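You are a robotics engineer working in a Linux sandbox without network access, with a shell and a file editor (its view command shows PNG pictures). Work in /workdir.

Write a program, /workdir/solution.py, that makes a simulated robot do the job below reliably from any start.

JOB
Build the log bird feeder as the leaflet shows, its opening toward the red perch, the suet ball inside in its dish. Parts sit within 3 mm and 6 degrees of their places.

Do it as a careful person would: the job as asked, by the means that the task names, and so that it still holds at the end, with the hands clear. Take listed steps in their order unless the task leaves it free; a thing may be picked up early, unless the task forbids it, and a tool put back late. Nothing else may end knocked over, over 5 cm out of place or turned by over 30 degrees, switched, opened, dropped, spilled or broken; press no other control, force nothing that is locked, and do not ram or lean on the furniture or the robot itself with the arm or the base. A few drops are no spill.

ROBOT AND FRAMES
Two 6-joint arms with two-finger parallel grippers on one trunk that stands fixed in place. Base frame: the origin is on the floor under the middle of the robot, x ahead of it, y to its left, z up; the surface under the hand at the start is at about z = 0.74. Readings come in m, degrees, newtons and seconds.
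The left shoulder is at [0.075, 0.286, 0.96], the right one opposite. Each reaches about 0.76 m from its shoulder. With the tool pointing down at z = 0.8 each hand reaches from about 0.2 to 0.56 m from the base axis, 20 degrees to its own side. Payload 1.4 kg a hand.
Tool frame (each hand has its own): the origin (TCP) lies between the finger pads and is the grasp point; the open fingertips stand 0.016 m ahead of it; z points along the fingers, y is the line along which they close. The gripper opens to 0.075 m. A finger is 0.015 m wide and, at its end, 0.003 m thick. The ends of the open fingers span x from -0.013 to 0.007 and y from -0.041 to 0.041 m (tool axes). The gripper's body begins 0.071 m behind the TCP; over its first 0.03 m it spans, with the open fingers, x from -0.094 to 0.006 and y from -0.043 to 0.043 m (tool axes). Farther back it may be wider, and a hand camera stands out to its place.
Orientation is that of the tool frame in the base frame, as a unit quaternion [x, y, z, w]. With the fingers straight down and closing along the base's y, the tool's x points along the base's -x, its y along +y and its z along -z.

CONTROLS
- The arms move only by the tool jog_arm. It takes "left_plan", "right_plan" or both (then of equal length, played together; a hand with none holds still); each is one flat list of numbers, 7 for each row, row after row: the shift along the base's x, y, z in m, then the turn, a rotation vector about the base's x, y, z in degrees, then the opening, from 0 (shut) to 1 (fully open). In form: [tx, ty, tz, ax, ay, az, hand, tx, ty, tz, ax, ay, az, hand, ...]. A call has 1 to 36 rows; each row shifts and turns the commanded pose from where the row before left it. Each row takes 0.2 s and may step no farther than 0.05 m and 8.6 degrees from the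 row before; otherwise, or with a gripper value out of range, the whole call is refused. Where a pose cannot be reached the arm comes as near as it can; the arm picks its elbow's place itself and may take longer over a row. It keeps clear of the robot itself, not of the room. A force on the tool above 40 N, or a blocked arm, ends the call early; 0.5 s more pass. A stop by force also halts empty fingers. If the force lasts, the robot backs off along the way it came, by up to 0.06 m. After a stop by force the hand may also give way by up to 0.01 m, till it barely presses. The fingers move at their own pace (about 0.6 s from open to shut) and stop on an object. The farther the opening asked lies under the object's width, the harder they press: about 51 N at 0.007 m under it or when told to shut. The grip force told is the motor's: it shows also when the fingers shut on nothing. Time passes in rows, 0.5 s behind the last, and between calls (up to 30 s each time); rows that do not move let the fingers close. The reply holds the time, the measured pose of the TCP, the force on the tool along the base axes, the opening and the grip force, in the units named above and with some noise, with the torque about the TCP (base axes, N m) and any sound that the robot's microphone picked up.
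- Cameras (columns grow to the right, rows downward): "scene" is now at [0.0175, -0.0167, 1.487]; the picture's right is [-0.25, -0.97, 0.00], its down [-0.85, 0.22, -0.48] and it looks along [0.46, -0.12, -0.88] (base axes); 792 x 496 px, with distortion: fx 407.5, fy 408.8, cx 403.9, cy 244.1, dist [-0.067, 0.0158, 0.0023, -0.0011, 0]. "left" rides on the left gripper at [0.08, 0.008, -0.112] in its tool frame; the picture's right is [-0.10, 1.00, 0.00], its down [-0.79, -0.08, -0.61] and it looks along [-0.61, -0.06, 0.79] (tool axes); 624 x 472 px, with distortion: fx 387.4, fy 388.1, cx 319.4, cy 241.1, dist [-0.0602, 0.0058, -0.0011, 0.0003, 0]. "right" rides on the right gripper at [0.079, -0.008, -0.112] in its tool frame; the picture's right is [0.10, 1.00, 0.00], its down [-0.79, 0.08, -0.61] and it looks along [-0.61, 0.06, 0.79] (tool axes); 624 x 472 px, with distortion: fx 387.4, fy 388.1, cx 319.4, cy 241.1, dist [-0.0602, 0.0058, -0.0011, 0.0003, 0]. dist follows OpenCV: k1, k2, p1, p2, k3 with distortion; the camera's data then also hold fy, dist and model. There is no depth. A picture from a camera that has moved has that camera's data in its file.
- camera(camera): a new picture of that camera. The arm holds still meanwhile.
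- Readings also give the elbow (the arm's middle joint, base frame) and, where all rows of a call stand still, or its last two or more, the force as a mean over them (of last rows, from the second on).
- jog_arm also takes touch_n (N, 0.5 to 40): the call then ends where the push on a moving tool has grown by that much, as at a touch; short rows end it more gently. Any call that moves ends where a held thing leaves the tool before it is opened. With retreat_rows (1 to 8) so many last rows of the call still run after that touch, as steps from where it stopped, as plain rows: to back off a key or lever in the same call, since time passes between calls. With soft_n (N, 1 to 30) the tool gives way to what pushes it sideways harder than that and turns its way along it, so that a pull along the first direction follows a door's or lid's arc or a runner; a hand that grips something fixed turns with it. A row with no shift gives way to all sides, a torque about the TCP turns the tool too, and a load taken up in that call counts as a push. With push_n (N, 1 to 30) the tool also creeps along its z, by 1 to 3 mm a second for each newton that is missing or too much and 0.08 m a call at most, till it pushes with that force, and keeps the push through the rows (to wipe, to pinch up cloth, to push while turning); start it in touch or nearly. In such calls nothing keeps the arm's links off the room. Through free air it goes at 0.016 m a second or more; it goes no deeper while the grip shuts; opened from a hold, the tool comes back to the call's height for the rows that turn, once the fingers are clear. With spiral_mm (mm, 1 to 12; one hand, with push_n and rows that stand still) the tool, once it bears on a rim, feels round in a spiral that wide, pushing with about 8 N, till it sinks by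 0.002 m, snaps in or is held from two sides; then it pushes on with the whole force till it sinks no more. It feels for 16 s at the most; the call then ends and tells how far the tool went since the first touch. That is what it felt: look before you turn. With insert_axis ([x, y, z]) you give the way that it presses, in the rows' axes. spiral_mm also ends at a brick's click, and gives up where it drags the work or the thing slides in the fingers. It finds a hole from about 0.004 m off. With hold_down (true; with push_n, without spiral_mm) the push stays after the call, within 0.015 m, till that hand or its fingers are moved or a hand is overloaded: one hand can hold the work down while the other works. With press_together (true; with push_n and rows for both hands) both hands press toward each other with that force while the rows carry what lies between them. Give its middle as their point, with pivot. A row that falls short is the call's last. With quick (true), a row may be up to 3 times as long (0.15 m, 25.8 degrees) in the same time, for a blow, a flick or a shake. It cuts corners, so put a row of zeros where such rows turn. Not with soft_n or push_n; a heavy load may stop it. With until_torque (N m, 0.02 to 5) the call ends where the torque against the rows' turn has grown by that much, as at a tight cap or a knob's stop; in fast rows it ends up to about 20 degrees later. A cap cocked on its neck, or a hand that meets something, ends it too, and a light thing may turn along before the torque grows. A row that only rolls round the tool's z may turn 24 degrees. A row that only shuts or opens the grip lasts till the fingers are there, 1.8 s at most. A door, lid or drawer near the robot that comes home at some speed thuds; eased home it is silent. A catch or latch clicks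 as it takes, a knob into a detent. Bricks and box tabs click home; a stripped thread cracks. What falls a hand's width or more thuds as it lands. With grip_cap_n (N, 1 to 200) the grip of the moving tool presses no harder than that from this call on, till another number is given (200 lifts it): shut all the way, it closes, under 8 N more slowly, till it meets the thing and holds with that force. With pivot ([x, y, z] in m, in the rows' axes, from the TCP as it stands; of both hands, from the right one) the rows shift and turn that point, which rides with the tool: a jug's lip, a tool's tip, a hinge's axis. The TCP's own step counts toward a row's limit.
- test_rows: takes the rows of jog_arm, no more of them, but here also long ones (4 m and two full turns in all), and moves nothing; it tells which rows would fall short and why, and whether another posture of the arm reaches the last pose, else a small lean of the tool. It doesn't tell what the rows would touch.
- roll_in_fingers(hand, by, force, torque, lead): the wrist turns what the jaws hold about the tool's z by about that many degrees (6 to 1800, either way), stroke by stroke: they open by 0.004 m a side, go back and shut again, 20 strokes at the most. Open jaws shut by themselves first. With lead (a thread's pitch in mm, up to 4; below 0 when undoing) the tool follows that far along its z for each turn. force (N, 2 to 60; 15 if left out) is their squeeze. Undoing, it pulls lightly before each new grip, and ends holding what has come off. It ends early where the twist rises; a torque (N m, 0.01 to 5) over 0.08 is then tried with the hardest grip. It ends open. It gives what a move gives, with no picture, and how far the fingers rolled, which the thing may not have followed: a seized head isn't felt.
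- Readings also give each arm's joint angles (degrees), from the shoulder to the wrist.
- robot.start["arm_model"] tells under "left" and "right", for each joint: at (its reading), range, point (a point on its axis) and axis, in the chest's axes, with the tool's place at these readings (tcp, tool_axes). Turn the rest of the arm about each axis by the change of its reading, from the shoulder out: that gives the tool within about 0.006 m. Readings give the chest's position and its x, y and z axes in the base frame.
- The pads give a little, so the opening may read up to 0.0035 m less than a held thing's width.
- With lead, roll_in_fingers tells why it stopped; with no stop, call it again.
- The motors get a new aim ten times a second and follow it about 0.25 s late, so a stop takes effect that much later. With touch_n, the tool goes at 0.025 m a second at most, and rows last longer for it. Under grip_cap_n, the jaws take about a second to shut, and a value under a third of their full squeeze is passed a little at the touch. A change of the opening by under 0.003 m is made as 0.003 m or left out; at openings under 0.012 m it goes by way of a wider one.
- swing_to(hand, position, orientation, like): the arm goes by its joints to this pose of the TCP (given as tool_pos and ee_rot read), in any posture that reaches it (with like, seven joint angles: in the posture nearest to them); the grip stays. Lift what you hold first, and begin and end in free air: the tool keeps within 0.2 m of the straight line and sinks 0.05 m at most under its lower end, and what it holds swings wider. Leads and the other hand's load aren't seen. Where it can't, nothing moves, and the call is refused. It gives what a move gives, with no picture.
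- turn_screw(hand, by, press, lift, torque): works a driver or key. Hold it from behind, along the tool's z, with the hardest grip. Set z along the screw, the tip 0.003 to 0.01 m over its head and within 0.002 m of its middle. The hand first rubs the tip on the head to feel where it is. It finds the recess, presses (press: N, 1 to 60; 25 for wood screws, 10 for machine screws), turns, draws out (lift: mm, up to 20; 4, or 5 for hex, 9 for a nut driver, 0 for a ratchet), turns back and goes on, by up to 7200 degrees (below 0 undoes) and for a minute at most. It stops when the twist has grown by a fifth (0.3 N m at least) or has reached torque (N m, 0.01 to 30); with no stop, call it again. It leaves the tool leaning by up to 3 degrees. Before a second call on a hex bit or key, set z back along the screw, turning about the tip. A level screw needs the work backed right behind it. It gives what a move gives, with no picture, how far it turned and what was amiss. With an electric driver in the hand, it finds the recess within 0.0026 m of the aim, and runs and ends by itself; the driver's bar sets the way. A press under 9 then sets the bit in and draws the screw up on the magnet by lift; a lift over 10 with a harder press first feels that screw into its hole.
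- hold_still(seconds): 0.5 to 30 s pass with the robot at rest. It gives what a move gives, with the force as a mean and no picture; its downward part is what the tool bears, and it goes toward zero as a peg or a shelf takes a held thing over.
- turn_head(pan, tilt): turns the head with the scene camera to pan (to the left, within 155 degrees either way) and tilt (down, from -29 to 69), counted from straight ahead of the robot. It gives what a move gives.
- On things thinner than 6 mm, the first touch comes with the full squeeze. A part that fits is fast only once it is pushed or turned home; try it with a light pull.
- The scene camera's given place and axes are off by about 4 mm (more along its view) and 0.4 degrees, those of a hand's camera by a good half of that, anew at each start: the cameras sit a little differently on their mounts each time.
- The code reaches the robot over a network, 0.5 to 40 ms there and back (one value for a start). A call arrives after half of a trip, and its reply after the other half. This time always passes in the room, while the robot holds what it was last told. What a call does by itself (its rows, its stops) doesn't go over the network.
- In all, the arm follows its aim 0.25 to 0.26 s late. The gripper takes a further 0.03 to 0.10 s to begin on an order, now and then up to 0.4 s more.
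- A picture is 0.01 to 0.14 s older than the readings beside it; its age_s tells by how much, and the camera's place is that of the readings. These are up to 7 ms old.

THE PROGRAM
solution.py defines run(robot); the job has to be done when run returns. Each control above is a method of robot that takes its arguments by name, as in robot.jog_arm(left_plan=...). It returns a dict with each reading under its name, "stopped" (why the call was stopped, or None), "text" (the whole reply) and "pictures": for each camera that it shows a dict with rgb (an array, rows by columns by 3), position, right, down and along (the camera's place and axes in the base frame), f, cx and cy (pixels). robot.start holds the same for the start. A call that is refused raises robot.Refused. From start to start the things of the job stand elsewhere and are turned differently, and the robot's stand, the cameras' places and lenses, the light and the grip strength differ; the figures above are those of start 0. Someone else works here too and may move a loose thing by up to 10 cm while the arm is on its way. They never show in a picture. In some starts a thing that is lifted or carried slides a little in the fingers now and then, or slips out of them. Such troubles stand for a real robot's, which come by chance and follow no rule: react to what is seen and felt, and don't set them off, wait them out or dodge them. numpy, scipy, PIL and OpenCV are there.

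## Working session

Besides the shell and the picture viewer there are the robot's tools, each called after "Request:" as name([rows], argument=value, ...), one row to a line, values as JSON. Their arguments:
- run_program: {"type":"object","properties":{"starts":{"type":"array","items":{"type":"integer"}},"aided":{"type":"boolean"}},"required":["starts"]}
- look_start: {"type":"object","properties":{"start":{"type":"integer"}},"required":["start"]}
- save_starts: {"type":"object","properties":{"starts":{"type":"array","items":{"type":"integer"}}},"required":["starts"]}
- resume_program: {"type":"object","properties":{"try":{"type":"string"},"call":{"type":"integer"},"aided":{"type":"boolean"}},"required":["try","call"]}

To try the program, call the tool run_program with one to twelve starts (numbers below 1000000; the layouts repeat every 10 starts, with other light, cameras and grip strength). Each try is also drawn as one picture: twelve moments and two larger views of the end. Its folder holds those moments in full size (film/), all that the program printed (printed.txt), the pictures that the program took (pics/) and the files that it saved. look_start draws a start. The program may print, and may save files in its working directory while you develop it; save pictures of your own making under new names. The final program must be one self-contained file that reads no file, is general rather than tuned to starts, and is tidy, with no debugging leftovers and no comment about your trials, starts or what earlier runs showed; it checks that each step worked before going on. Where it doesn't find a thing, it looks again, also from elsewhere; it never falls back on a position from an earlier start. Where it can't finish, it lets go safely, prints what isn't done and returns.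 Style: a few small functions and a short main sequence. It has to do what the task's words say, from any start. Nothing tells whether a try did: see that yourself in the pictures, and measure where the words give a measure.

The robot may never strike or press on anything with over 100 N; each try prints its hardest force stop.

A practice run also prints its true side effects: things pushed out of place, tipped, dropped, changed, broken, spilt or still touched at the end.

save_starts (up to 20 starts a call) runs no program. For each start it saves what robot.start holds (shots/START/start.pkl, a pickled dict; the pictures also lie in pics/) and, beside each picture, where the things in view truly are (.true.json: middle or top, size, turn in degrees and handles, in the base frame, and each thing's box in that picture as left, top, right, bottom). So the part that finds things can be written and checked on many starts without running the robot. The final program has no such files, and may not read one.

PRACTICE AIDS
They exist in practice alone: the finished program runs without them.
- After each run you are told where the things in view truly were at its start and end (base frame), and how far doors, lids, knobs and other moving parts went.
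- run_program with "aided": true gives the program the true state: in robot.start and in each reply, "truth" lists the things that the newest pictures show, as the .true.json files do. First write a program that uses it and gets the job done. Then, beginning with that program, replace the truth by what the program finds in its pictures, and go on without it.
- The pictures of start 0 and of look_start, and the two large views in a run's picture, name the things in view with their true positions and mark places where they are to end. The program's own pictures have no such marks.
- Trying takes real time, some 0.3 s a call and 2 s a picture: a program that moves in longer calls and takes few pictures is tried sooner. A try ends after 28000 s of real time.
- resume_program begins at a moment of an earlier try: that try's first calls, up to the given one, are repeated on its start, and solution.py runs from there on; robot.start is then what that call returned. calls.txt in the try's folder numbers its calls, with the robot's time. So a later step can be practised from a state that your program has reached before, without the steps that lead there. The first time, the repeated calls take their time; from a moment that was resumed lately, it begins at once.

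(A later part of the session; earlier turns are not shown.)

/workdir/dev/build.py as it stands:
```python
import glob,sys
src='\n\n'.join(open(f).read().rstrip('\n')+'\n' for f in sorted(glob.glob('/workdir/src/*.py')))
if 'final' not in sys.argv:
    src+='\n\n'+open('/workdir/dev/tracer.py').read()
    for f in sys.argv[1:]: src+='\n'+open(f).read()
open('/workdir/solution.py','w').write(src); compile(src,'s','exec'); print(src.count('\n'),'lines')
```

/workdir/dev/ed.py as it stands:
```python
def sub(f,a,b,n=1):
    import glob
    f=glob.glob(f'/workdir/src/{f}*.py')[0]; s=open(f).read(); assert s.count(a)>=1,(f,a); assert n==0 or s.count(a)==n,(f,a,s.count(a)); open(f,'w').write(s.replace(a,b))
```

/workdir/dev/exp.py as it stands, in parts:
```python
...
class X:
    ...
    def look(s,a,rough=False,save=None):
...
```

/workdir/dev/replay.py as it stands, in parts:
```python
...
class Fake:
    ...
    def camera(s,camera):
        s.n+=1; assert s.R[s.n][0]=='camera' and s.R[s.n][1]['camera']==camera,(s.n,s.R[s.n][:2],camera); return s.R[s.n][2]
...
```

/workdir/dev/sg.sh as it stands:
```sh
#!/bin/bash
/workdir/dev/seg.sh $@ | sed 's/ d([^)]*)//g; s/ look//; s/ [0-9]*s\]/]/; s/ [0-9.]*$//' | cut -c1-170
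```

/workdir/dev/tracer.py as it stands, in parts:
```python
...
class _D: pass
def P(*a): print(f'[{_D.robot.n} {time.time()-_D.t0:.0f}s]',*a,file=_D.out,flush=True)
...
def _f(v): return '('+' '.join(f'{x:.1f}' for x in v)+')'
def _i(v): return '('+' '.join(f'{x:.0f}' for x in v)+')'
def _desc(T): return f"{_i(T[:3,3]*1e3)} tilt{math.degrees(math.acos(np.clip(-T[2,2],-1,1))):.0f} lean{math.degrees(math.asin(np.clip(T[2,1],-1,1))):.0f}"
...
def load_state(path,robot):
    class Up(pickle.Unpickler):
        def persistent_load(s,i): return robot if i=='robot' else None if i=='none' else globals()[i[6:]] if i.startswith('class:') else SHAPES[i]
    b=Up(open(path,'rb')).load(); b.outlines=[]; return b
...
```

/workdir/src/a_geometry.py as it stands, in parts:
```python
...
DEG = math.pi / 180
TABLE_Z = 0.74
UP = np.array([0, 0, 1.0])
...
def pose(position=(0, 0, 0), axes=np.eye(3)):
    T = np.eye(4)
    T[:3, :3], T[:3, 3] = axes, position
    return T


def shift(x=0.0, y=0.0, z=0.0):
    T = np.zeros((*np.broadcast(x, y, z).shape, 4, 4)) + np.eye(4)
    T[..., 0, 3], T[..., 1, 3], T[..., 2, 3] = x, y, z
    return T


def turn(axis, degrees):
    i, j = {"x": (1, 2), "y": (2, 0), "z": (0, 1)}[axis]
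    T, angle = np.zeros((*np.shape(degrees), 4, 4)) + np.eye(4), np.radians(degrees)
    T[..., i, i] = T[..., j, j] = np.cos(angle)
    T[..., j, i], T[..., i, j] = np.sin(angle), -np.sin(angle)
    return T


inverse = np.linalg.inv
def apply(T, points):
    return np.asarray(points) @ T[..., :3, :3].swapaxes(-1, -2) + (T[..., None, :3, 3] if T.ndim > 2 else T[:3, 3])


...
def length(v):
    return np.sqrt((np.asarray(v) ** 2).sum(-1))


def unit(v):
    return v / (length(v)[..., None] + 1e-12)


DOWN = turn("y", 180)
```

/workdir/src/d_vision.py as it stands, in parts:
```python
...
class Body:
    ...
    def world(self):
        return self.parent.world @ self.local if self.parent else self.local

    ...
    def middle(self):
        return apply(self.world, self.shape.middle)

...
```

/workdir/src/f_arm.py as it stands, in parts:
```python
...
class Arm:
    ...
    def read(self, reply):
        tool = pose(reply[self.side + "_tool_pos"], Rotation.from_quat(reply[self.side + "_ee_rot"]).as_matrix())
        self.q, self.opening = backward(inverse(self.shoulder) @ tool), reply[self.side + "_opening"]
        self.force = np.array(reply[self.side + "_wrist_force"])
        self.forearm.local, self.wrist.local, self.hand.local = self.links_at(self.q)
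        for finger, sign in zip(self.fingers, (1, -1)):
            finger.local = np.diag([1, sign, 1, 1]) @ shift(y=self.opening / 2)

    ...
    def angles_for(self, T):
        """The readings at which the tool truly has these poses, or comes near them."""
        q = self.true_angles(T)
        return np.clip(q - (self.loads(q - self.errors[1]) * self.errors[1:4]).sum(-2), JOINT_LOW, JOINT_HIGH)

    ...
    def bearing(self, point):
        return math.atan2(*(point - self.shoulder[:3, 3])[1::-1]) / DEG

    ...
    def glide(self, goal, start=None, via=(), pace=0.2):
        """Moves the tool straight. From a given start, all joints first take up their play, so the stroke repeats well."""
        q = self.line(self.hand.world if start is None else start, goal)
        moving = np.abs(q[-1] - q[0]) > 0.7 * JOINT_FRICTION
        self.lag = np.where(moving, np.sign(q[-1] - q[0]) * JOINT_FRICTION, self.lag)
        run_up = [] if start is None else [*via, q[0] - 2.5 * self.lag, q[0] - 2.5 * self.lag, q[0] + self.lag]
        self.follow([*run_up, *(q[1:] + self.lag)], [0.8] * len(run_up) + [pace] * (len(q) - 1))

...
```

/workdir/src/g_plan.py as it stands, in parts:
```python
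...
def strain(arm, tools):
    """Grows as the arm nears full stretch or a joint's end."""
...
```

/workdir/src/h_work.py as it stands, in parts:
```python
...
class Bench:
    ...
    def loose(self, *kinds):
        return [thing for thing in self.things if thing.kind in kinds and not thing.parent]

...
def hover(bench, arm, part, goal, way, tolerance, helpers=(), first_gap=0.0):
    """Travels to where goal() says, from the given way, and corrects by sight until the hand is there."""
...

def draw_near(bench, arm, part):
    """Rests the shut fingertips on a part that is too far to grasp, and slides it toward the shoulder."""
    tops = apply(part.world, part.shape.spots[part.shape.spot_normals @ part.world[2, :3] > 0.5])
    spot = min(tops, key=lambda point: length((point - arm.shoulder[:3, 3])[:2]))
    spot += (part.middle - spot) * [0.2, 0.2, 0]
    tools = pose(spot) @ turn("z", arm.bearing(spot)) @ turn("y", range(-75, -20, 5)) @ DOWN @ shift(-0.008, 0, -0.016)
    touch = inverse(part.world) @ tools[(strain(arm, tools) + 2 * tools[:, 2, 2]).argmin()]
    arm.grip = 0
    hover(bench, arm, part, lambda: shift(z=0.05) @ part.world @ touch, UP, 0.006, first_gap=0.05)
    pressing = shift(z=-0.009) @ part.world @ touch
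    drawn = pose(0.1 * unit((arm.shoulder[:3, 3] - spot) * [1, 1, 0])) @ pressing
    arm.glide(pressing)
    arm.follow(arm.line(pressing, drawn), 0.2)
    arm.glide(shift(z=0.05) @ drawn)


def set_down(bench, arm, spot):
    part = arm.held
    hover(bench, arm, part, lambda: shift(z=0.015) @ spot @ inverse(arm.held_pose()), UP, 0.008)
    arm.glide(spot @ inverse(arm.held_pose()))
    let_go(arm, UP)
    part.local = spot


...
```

Request:
resume_program(try="019_start19", call=32, aided=true)

```text
start 19: the program ran to its end; ended at 98 s after 34 calls; force stops 0; side effects: none; picture: runs/020_start19/film.png
truly, at the start (base frame, m): pale cross log middle [0.43, 0.004, 0.756], turned 1.0 degrees; pale cross log middle [0.351, -0.097, 0.756], turned -66.0 degrees; pale cross log middle [0.445, 0.11, 0.756], turned -3.0 degrees; pale cross log middle [0.404, 0.165, 0.756], turned -9.0 degrees; long log middle [0.438, -0.307, 0.756], turned -2.0 degrees; long log middle [0.41, -0.523, 0.756], turned -126.0 degrees; long log middle [0.542, -0.398, 0.756], turned -10.0 degrees; corner stub middle [0.559, -0.503, 0.756], turned -176.0 degrees; corner stub middle [0.658, -0.264, 0.756], turned 57.0 degrees; pale gable middle [0.471, 0.045, 0.764], turned 177.0 degrees; pale gable middle [0.632, 0.151, 0.764], turned 2.0 degrees; dark ridge beam middle [0.519, -0.346, 0.762], turned -2.0 degrees; shingle roof panel middle [0.496, 0.32, 0.75], turned -39.0 degrees; shingle roof panel middle [0.735, -0.604, 0.75], turned -144.0 degrees; red bell turret middle [0.635, -0.115, 0.773], turned -99.0 degrees; green feed dish middle [0.658, 0.013, 0.75], turned -102.0 degrees
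truly, at the end (base frame, m): pale cross log middle [0.43, 0.004, 0.756], turned 1.0 degrees; pale cross log middle [0.351, -0.097, 0.756], turned -66.0 degrees; pale cross log middle [0.445, 0.11, 0.756], turned -3.0 degrees; pale cross log middle [0.404, 0.165, 0.756], turned -9.0 degrees; long log middle [0.438, -0.307, 0.756], turned -2.0 degrees; long log middle [0.41, -0.523, 0.756], turned -126.0 degrees; long log middle [0.542, -0.398, 0.756], turned -10.0 degrees; corner stub middle [0.559, -0.503, 0.756], turned -176.0 degrees; corner stub middle [0.658, -0.264, 0.756], turned 57.0 degrees; pale gable middle [0.471, 0.045, 0.764], turned 177.0 degrees; pale gable middle [0.632, 0.151, 0.764], turned 2.0 degrees; dark ridge beam middle [0.519, -0.346, 0.762], turned -2.0 degrees; shingle roof panel middle [0.496, 0.32, 0.75], turned -39.0 degrees; shingle roof panel middle [0.739, -0.609, 0.75], turned -142.0 degrees; red bell turret middle [0.635, -0.115, 0.773], turned -99.0 degrees; green feed dish middle [0.658, 0.013, 0.75], turned -102.0 degrees
```

```bash
cd /workdir/dev; grep -v "  look" ../runs/020_start19/out.txt | cut -c1-130
```

```text
[2 4s] (648 -625 763) tilt45 lean0
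[3 6s] above tip (650 -624 787) F (-0.7 -0.1 1.6) roof [0.735, -0.604, 0.75] -144.0
[5 8s] down 0 tip (654 -629 748) F (-8.1 5.8 1.9) roof [0.735, -0.604, 0.75] -144.0
[7 10s] down -0.008 tip (657 -631 744) F (1.7 -0.4 3.6) roof [0.735, -0.604, 0.75] -144.0
[9 13s] down -0.022 tip (666 -633 742) F (-5.7 4.1 10.1) roof [0.738, -0.608, 0.75] -143.0
[11 16s] pull 0.01 tip (660 -632 742) F (7.0 -3.1 3.0) roof [0.739, -0.609, 0.75] -142.0
[13 20s] pull 0.025 tip (648 -626 741) F (5.0 -3.1 4.6) roof [0.739, -0.609, 0.75] -142.0
[15 23s] pull 0.05 tip (624 -612 737) F (6.9 -4.5 0.4) roof [0.739, -0.609, 0.75] -142.0
[18 30s] up tip (632 -613 799) F (0.0 -0.5 -3.0) roof [0.739, -0.609, 0.75] -142.0
[22 39s] (679 -646 764) tilt60 lean0 (-30 79 44 -9 -0 -1)
[24 42s] hook tip (690 -652 754) F (-4.7 2.0 5.7) roof [0.739, -0.609, 0.75] -142.0
[26 45s] pull 0.015 tip (682 -649 761) F (7.5 -4.5 2.3) roof [0.739, -0.609, 0.75] -142.0
[28 48s] pull 0.03 tip (669 -641 761) F (7.5 -5.5 0.9) roof [0.739, -0.609, 0.75] -142.0
[30 51s] pull 0.06 tip (644 -627 762) F (6.2 -2.6 1.4) roof [0.739, -0.609, 0.75] -142.0
[32 54s] pull 0.1 tip (610 -608 763) F (5.7 -2.9 2.1) roof [0.739, -0.609, 0.75] -142.0
[34 58s] up tip (612 -608 824) F (4.2 -3.1 -2.9) roof [0.739, -0.609, 0.75] -142.0
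[34 58s] END robot 54s cpu 6s
```

```bash
cd /workdir/dev; export OMP_NUM_THREADS=1; cat > x3.py <<'EOF'
def dev_run(robot):
    b=load_state('/workdir/runs/019_start19/st/32.pkl',robot); arm=b.arms[1]; part=max(b.loose('roof'),key=lambda p:p.world[0,3]); _D.part=part
    def tell(t):
        robot.camera(camera='scene'); r=max((x for x in robot.truth if 'roof' in x['name']),key=lambda x:x['centre'][0]-x['centre'][1])
        P(t,'tip',_i(apply(arm.hand.world,[.008,0,.016])*1e3),'dq',_f((arm.q-arm.aim)/DEG),'F',_f(arm.force),'roof',r['centre'],r['yaw'])
    for tilt,depth in ((55,.008),(50,.016)):
        spot=apply(part.world,(.08,-.007,.02)); d=unit((arm.shoulder[:3, 3] - spot) * [1, 1, 0]); spot=spot-d*.012-UP*.012
        touch = inverse(part.world) @ pose(spot) @ turn("z", arm.bearing(spot)) @ turn("y", -tilt) @ DOWN @ shift(-0.008, 0, -0.016)
        hover(b, arm, part, lambda: shift(z=0.04) @ part.world @ touch, UP, 0.004)
        T=part.world@touch; P(_desc(T),_i(spot*1e3),_i(arm.angles_for(T)/DEG)); tell('above'); arm.glide(T); tell('hook')
        for s in (.005,.015,.03,.05): arm.glide(pose(d*s-UP*depth)@T,pace=.15); tell(f'pull {s}')
        arm.glide(shift(z=.06)@arm.hand.world); b.look(arm,at=part); tell('up')
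EOF
python build.py x3.py
```

```text
1936 lines
```

Request:
resume_program(try="019_start19", call=32, aided=true)

```text
start 19: the program ran to its end; ended at 99 s after 34 calls; force stops 0; side effects: none; picture: runs/021_start19/film.png
truly, at the start (base frame, m): pale cross log middle [0.43, 0.004, 0.756], turned 1.0 degrees; pale cross log middle [0.351, -0.097, 0.756], turned -66.0 degrees; pale cross log middle [0.445, 0.11, 0.756], turned -3.0 degrees; pale cross log middle [0.404, 0.165, 0.756], turned -9.0 degrees; long log middle [0.438, -0.307, 0.756], turned -2.0 degrees; long log middle [0.41, -0.523, 0.756], turned -126.0 degrees; long log middle [0.542, -0.398, 0.756], turned -10.0 degrees; corner stub middle [0.559, -0.503, 0.756], turned -176.0 degrees; corner stub middle [0.658, -0.264, 0.756], turned 57.0 degrees; pale gable middle [0.471, 0.045, 0.764], turned 177.0 degrees; pale gable middle [0.632, 0.151, 0.764], turned 2.0 degrees; dark ridge beam middle [0.519, -0.346, 0.762], turned -2.0 degrees; shingle roof panel middle [0.496, 0.32, 0.75], turned -39.0 degrees; shingle roof panel middle [0.735, -0.604, 0.75], turned -144.0 degrees; red bell turret middle [0.635, -0.115, 0.773], turned -99.0 degrees; green feed dish middle [0.658, 0.013, 0.75], turned -102.0 degrees
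truly, at the end (base frame, m): pale cross log middle [0.43, 0.004, 0.756], turned 1.0 degrees; pale cross log middle [0.351, -0.097, 0.756], turned -66.0 degrees; pale cross log middle [0.445, 0.11, 0.756], turned -3.0 degrees; pale cross log middle [0.404, 0.165, 0.756], turned -9.0 degrees; long log middle [0.438, -0.307, 0.756], turned -2.0 degrees; long log middle [0.41, -0.523, 0.756], turned -126.0 degrees; long log middle [0.542, -0.398, 0.756], turned -10.0 degrees; corner stub middle [0.559, -0.503, 0.756], turned -176.0 degrees; corner stub middle [0.658, -0.264, 0.756], turned 57.0 degrees; pale gable middle [0.471, 0.045, 0.764], turned 177.0 degrees; pale gable middle [0.632, 0.151, 0.764], turned 2.0 degrees; dark ridge beam middle [0.519, -0.346, 0.762], turned -2.0 degrees; shingle roof panel middle [0.496, 0.32, 0.75], turned -39.0 degrees; shingle roof panel middle [0.684, -0.583, 0.75], turned -159.0 degrees; red bell turret middle [0.635, -0.115, 0.773], turned -99.0 degrees; green feed dish middle [0.658, 0.013, 0.75], turned -102.0 degrees
```

```bash
cd /workdir/dev; grep -v "  look" ../runs/021_start19/out.txt | cut -c1-150
```

```text
[2 3s] (669 -647 764) tilt55 lean0 (676 -651 748) (-30 78 43 -2 -1 -2)
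[3 5s] above tip (676 -651 793) dq (-0.1 -0.3 -0.3 0.5 -0.6 -0.4) F (-2.6 1.0 2.3) roof [0.735, -0.604, 0.75] -144.0
[5 8s] hook tip (679 -654 751) dq (0.1 -0.2 -0.1 0.1 -0.8 -0.2) F (-8.3 5.7 3.1) roof [0.735, -0.604, 0.75] -144.0
[7 11s] pull 0.005 tip (679 -655 751) dq (-0.0 0.0 -0.1 -2.2 -0.6 -0.1) F (6.6 -3.9 1.7) roof [0.735, -0.604, 0.75] -144.0
[9 14s] pull 0.015 tip (672 -649 751) dq (-0.1 0.4 -0.7 -2.3 -0.5 -0.1) F (6.9 -4.4 0.5) roof [0.731, -0.602, 0.75] -145.0
[11 18s] pull 0.03 tip (658 -641 751) dq (-0.1 0.1 -0.3 -2.0 -0.3 0.0) F (7.6 -3.6 -1.8) roof [0.724, -0.599, 0.75] -148.0
[13 22s] pull 0.05 tip (643 -632 751) dq (-0.2 0.5 -0.7 -2.7 -0.1 0.7) F (5.0 -3.3 -0.3) roof [0.713, -0.595, 0.75] -151.0
[15 26s]   REFIT roof (1.7 -12.3 0.0 0.0 0.0 -7.4)
[16 27s] up tip (649 -636 812) dq (-0.1 0.4 0.1 -1.5 -0.2 0.4) F (3.6 -2.6 -2.0) roof [0.713, -0.595, 0.75] -152.0
[20 34s] (652 -628 764) tilt50 lean0 (662 -630 748) (-30 70 56 -1 1 -1)
[21 36s] above tip (659 -633 788) dq (-0.1 -0.4 -0.2 0.5 -0.6 0.5) F (0.0 -0.1 1.2) roof [0.713, -0.595, 0.75] -152.0
[23 38s] hook tip (659 -631 749) dq (-0.1 -0.8 1.0 -1.0 -0.4 0.3) F (0.4 -0.2 2.3) roof [0.713, -0.595, 0.75] -152.0
[25 40s] pull 0.005 tip (663 -634 744) dq (-0.0 -0.9 0.6 -3.2 -0.7 0.2) F (-1.1 -1.4 7.2) roof [0.713, -0.595, 0.75] -152.0
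[27 43s] pull 0.015 tip (655 -630 745) dq (0.1 -0.4 0.7 -4.7 -0.7 -0.1) F (2.9 -2.4 1.6) roof [0.707, -0.592, 0.75] -153.0
[29 46s] pull 0.03 tip (642 -625 745) dq (-0.1 0.0 -0.4 -3.7 -0.6 -0.8) F (6.0 -4.6 0.5) roof [0.697, -0.588, 0.75] -155.0
[31 51s] pull 0.05 tip (628 -613 746) dq (0.0 0.1 -0.3 -3.6 -0.6 -0.8) F (4.3 -2.2 0.9) roof [0.684, -0.583, 0.75] -159.0
[33 54s]   REFIT roof (2.4 -15.8 0.0 0.0 -0.0 -9.2)
[34 56s] up tip (633 -617 808) dq (-0.0 0.6 -0.0 -1.5 -0.6 -0.5) F (0.4 -0.3 -3.0) roof [0.684, -0.583, 0.75] -159.0
[34 56s] END robot 50s cpu 7s
```

```bash
cd /workdir/dev; export OMP_NUM_THREADS=1; cat > e.py <<'EOF'
from ed import sub
s=open('/workdir/src/h_work.py').read()
a=s.index('def draw_near('); b=s.index('def set_down(')
s=s[:a]+'''def draw_near(bench, arm, part):
    """Hooks the shut fingertips behind a part that is too far to grasp, and slides it toward the shoulder."""
    spots = apply(part.world, part.shape.spots)
    spot = min(spots[spots[:, 2] > part.middle[2]], key=lambda point: length((point - arm.shoulder[:3, 3])[:2]))
    homeward = unit((arm.shoulder[:3, 3] - spot) * [1, 1, 0])
    tip = np.r_[(0.8 * spot + 0.2 * part.middle - 0.021 * homeward)[:2], TABLE_Z + 0.008]
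    tools = pose(tip) @ turn("z", arm.bearing(tip)) @ turn("y", range(-75, -20, 5)) @ DOWN @ shift(-0.008, 0, -0.016)
    hook = inverse(part.world) @ tools[(strain(arm, tools) + 4 * tools[:, 2, 2]).argmin()]
    arm.grip = 0
    hover(bench, arm, part, lambda: shift(z=0.05) @ part.world @ hook, UP, 0.005, first_gap=0.05)
    for step in (0 * UP, 0.005 * homeward - 0.01 * UP, 0.1 * homeward - 0.01 * UP, 0.1 * homeward + 0.06 * UP):
        arm.glide(pose(step) @ part.world @ hook)
    bench.things.remove(part)


'''+s[b:]
open('/workdir/src/h_work.py','w').write(s)
EOF
python e.py; ./sg.sh 19 21 28 215 | grep -v "=== \|survey True 19 gone \[\] new \[\]" | sed 's/np.float64//' | cut -c1-150 | head -64
```

```text
[29]   l sup.71 F(1 0 -2)
[31]   l sup.67 F(-2 2 1)
[33]   l sup.74 F(3 -2 -1)
[34] PICK dish right (649 -30 766) tilt43 lean-0 c0.8 at(-1 -2 19) w53 o75 mis0 q(25 73 44 20 -6 -9)
[37]   r sup.54 part.40/74 err(-28.6 -2.9 -32.4 0.7 1.0 0.7) F(-3 -2 2)
[39]   r sup.45 part.51/70 err(1.4 0.4 0.1 -0.0 0.0 -0.2) F(-1 0 2)
[41]   shut 53.4 14.4 F(-7 -3 0)
[43]   r sup.51 part.43/70 pinch(-1.4 -0.0 -2.8 -0.0 0.4 0.0) err(2.8 0.0 2.8 0.0 -0.4 -0.0) T(2 7 0) F(5 4 -2)
[43] DOWN dish right (256 -21 762) tilt43 lean-0 q(40 30 125 18 44 80)
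[45]   r sup.55 part.53/70 pinch(-1.4 -0.1 -3.0 0.0 1.0 -0.0) err(-1.5 -1.7 15.6 -0.2 0.4 -0.0) T(-1 8 -0) F(-0 -0 2)
[50] PICK dish right (259 -19 768) tilt3 lean0 c0.4 at(-1 -2 20) w53 o67 mis0 q(59 33 113 33 4 63)
[53]   r sup.49 part.38/68 err(0.1 1.0 -43.0 -0.3 -0.2 1.2) F(-1 0 1)
[55]   r sup.49 part.38/71 err(-1.5 -0.3 -30.1 0.4 0.1 0.6) F(0 0 2)
[58] !! Trouble: the fingers missed the dish
[62] PICK dish right (259 -19 768) tilt3 lean-0 c0.4 at(-1 -2 20) w53 o65 mis0 q(60 33 112 34 4 65)
[65]   r sup.55 part.41/59 err(-1.0 2.4 -79.8 0.5 -0.1 -3.2) F(-2 0 1)
[67]   r sup.48 part.37/72 err(-2.2 0.2 -27.7 0.2 0.2 0.2) F(-1 -3 1)
[70] !! Trouble: the fingers missed the dish
[74] PICK dish right (259 -19 768) tilt3 lean-0 c0.4 at(-1 -2 20) w53 o65 mis0 q(59 33 111 35 4 62)
[77]   r sup.56 part.45/59 err(0.4 2.5 -77.4 -0.2 -0.0 -3.5) F(-1 -1 2)
[79]   r sup.45 part.36/74 err(-1.5 -0.6 -23.2 0.6 -0.1 0.2) F(0 -0 2)
[82] !! Trouble: the fingers missed the dish
[86] PICK dish right (259 -19 768) tilt3 lean-0 c0.4 at(-1 -2 20) w53 o67 mis0 q(59 34 110 36 4 59)
[89]   r sup.55 part.43/61 err(-1.7 3.0 -71.6 -0.1 0.0 -0.9) F(-0 -0 2)
[91]   r sup.36 part.38/80 err(-1.9 0.2 3.3 0.3 0.5 -0.3) F(-0 -1 1)
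[93]   shut 53.4 14.2 F(1 2 0)
[95]   r sup.53 part.41/81 pinch(-0.2 -0.8 -2.2 -0.3 -0.7 -0.0) err(-1.8 0.8 5.6 0.3 1.2 0.0) T(4 2 3) F(1 0 -3)
[95] SEAT dish right (506 -196 786) tilt1 lean-0 q(10 59 61 60 0 -25)
[99]   rl sup.57/.64 part.26/79,.58/25 pinch(-3.8 -0.7 2.7 -0.3 -3.8 -0.0) err(5.7 5.6 34.6 3.0 -1.6 0.6) T(1 3 1) F(-2 1 1)
[102]   rl sup.55/.65 part.24/80,.34/23 pinch(-1.9 -0.8 0.9 -0.3 -4.7 -0.0) err(-2.5 -0.6 11.1 0.1 -1.0 -0.1) T(-0 3 3) F(-1 -0 2)
[105]   rl sup.53/.64 part.27/80,.30/22 pinch(-1.3 -0.9 -0.0 -0.2 -4.0 -0.0) err(-0.7 -0.7 9.4 -0.5 0.2 0.1) T(-2 3 3) F(-1 -0 1)
[108]   rl sup.53/.66 part.30/74,.49/18 pinch(-0.3 -0.8 -0.8 -0.3 -2.1 -0.0) err(-1.5 -4.3 2.1 -2.1 1.9 -0.1) T(-3 4 4) F(6 0 6)
[112]   REFIT dish (-7.5 0.0 -0.2 0.0 20.8 0.0)
[112]   rl sup.57/.63 part.38/76,.34/22 pinch(-8.3 -0.8 -0.5 -0.3 18.0 -0.1) err(1.6 1.1 10.4 -17.6 9.7 -0.3) T(3 3 4) F(-0 1 0)
[115]   rl sup.52/.63 part.43/65,.26/20 pinch(-12.0 -0.8 2.6 -0.3 17.6 -0.1) err(-0.4 2.8 9.5 0.8 -0.0 0.8) T(5 2 3) F(-0 -1 4)
[118]   rl sup.51/.63 part.32/60,.32/19 pinch(-8.3 -0.8 3.8 -0.3 20.5 -0.1) err(0.9 -0.8 6.7 -2.0 1.3 -0.2) T(5 2 2) F(0 -0 5)
[121]   rl sup.51/.64 part.40/52,.56/15 pinch(-3.3 -0.6 4.0 -0.3 27.6 -0.1) err(-0.3 -2.9 0.3 -5.7 2.9 -0.2) T(1 3 -1) F(4 0 5)
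[123]   CHECK
[125]   REFIT dish (-2.4 -2.1 3.2 -3.3 3.5 -0.3)
[125]   rl sup.56/.65 part.43/57,.57/25 err(-1.8 -2.2 3.8 -2.5 3.4 -0.3) T(1 4 1) F(-0 0 -3)
[128]   REFIT dish (-1.3 -4.3 1.7 -4.8 3.8 -0.2)
[128]   rl sup.54/.65 part.53/33,.59/24 err(-1.7 -3.9 3.1 -5.8 3.9 -0.3) T(-0 4 -0) F(5 0 -0)
[131]   REFIT dish (-1.5 -4.3 2.1 -5.2 3.7 -0.1)
[131]   rl sup.57/.63 part.54/31,.60/24 err(-1.5 -3.8 3.0 -5.9 3.7 -0.2) T(-0 4 -0) F(5 2 -2)
[131] !! Trouble: the dish does not sit right
[138] survey False 18 gone [] new []
[140] survey False 18 gone [] new []
[142] survey False 18 gone [] new []
[145]   r sup.66 part.00/0 err(318.8 433.1 743.0 -5.9 3.7 -0.4) F(-7 -1 -2)
[147]   r sup.60 part.00/0 err(318.8 433.1 743.0 -5.9 3.7 -0.4) F(2 1 -0)
[148]   LOCATE dish ('(504 -193 781)', 'up', '(-0.5 -0.0 0.8)', 'propped') 2s
[148] PICK dish right (509 -191 796) tilt8 lean-8 c0.5 at(-0 0 19) w53 o68 mis0 q(14 63 50 68 -8 -20)
[150]   r sup.61 part.40/62 err(-2.8 6.7 -51.5 10.0 10.0 -5.2) F(7 2 -0)
[152]   r sup.54 part.39/66 err(-5.0 -2.7 -44.8 -0.4 -1.3 0.9) F(1 -0 2)
[154]   r sup.45 part.34/73 err(2.2 -1.1 -0.1 -0.5 0.3 -0.1) F(-5 -2 1)
[156]   shut 49.5 14.5 F(-4 0 2)
[158]   r sup.56 part.33/74 pinch(0.9 -0.0 1.2 0.3 -1.0 -0.2) err(1.2 -0.0 -1.3 -0.3 1.3 0.2) T(14 4 -4) F(1 0 -3)
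[158] SEAT dish right (499 -194 790) tilt33 lean0 q(14 34 110 5 -7 -13)
[162]   rl sup.54/.61 part.41/73,.05/22 pinch(-0.5 -0.0 4.6 0.5 -3.8 -0.3) err(3.1 0.1 38.0 -0.3 -2.8 -0.2) T(18 7 -1) F(0 0 1)
[165]   REFIT dish (12.3 -0.0 -11.6 0.1 16.5 -0.1)
[165]   rl sup.51/.66 part.42/73,.60/24 pinch(14.4 -0.1 -11.5 1.2 16.3 -0.8) err(-18.9 7.2 17.9 4.3 17.9 -0.2) T(-0 6 0) F(0 0 2)
[166]   ROBOT jog_arm {'stopped': 'stopped in row 1 (right hand): the held thing left the tool; the commanded pose is now the measured one', 'stopped 
[167] !! Trouble: the dish has slipped out of the fingers
[174] survey False 18 gone [] new []
```

```bash
cd /workdir; ls; wc -l src/*.py; nproc; free -g
```

```text
bak
dev
pics
runs
shots
solution.py
src
start0
view
   81 src/a_geometry.py
  170 src/b_shapes.py
   35 src/c_colour.py
  251 src/d_vision.py
  180 src/dd_search.py
   57 src/e_kinematics.py
  164 src/f_arm.py
  334 src/g_plan.py
  540 src/h_work.py
 1812 total
2
               total        used        free      shared  buff/cache   available
Mem:               3           0           3           0           0           3
Swap:              0           0           0
```

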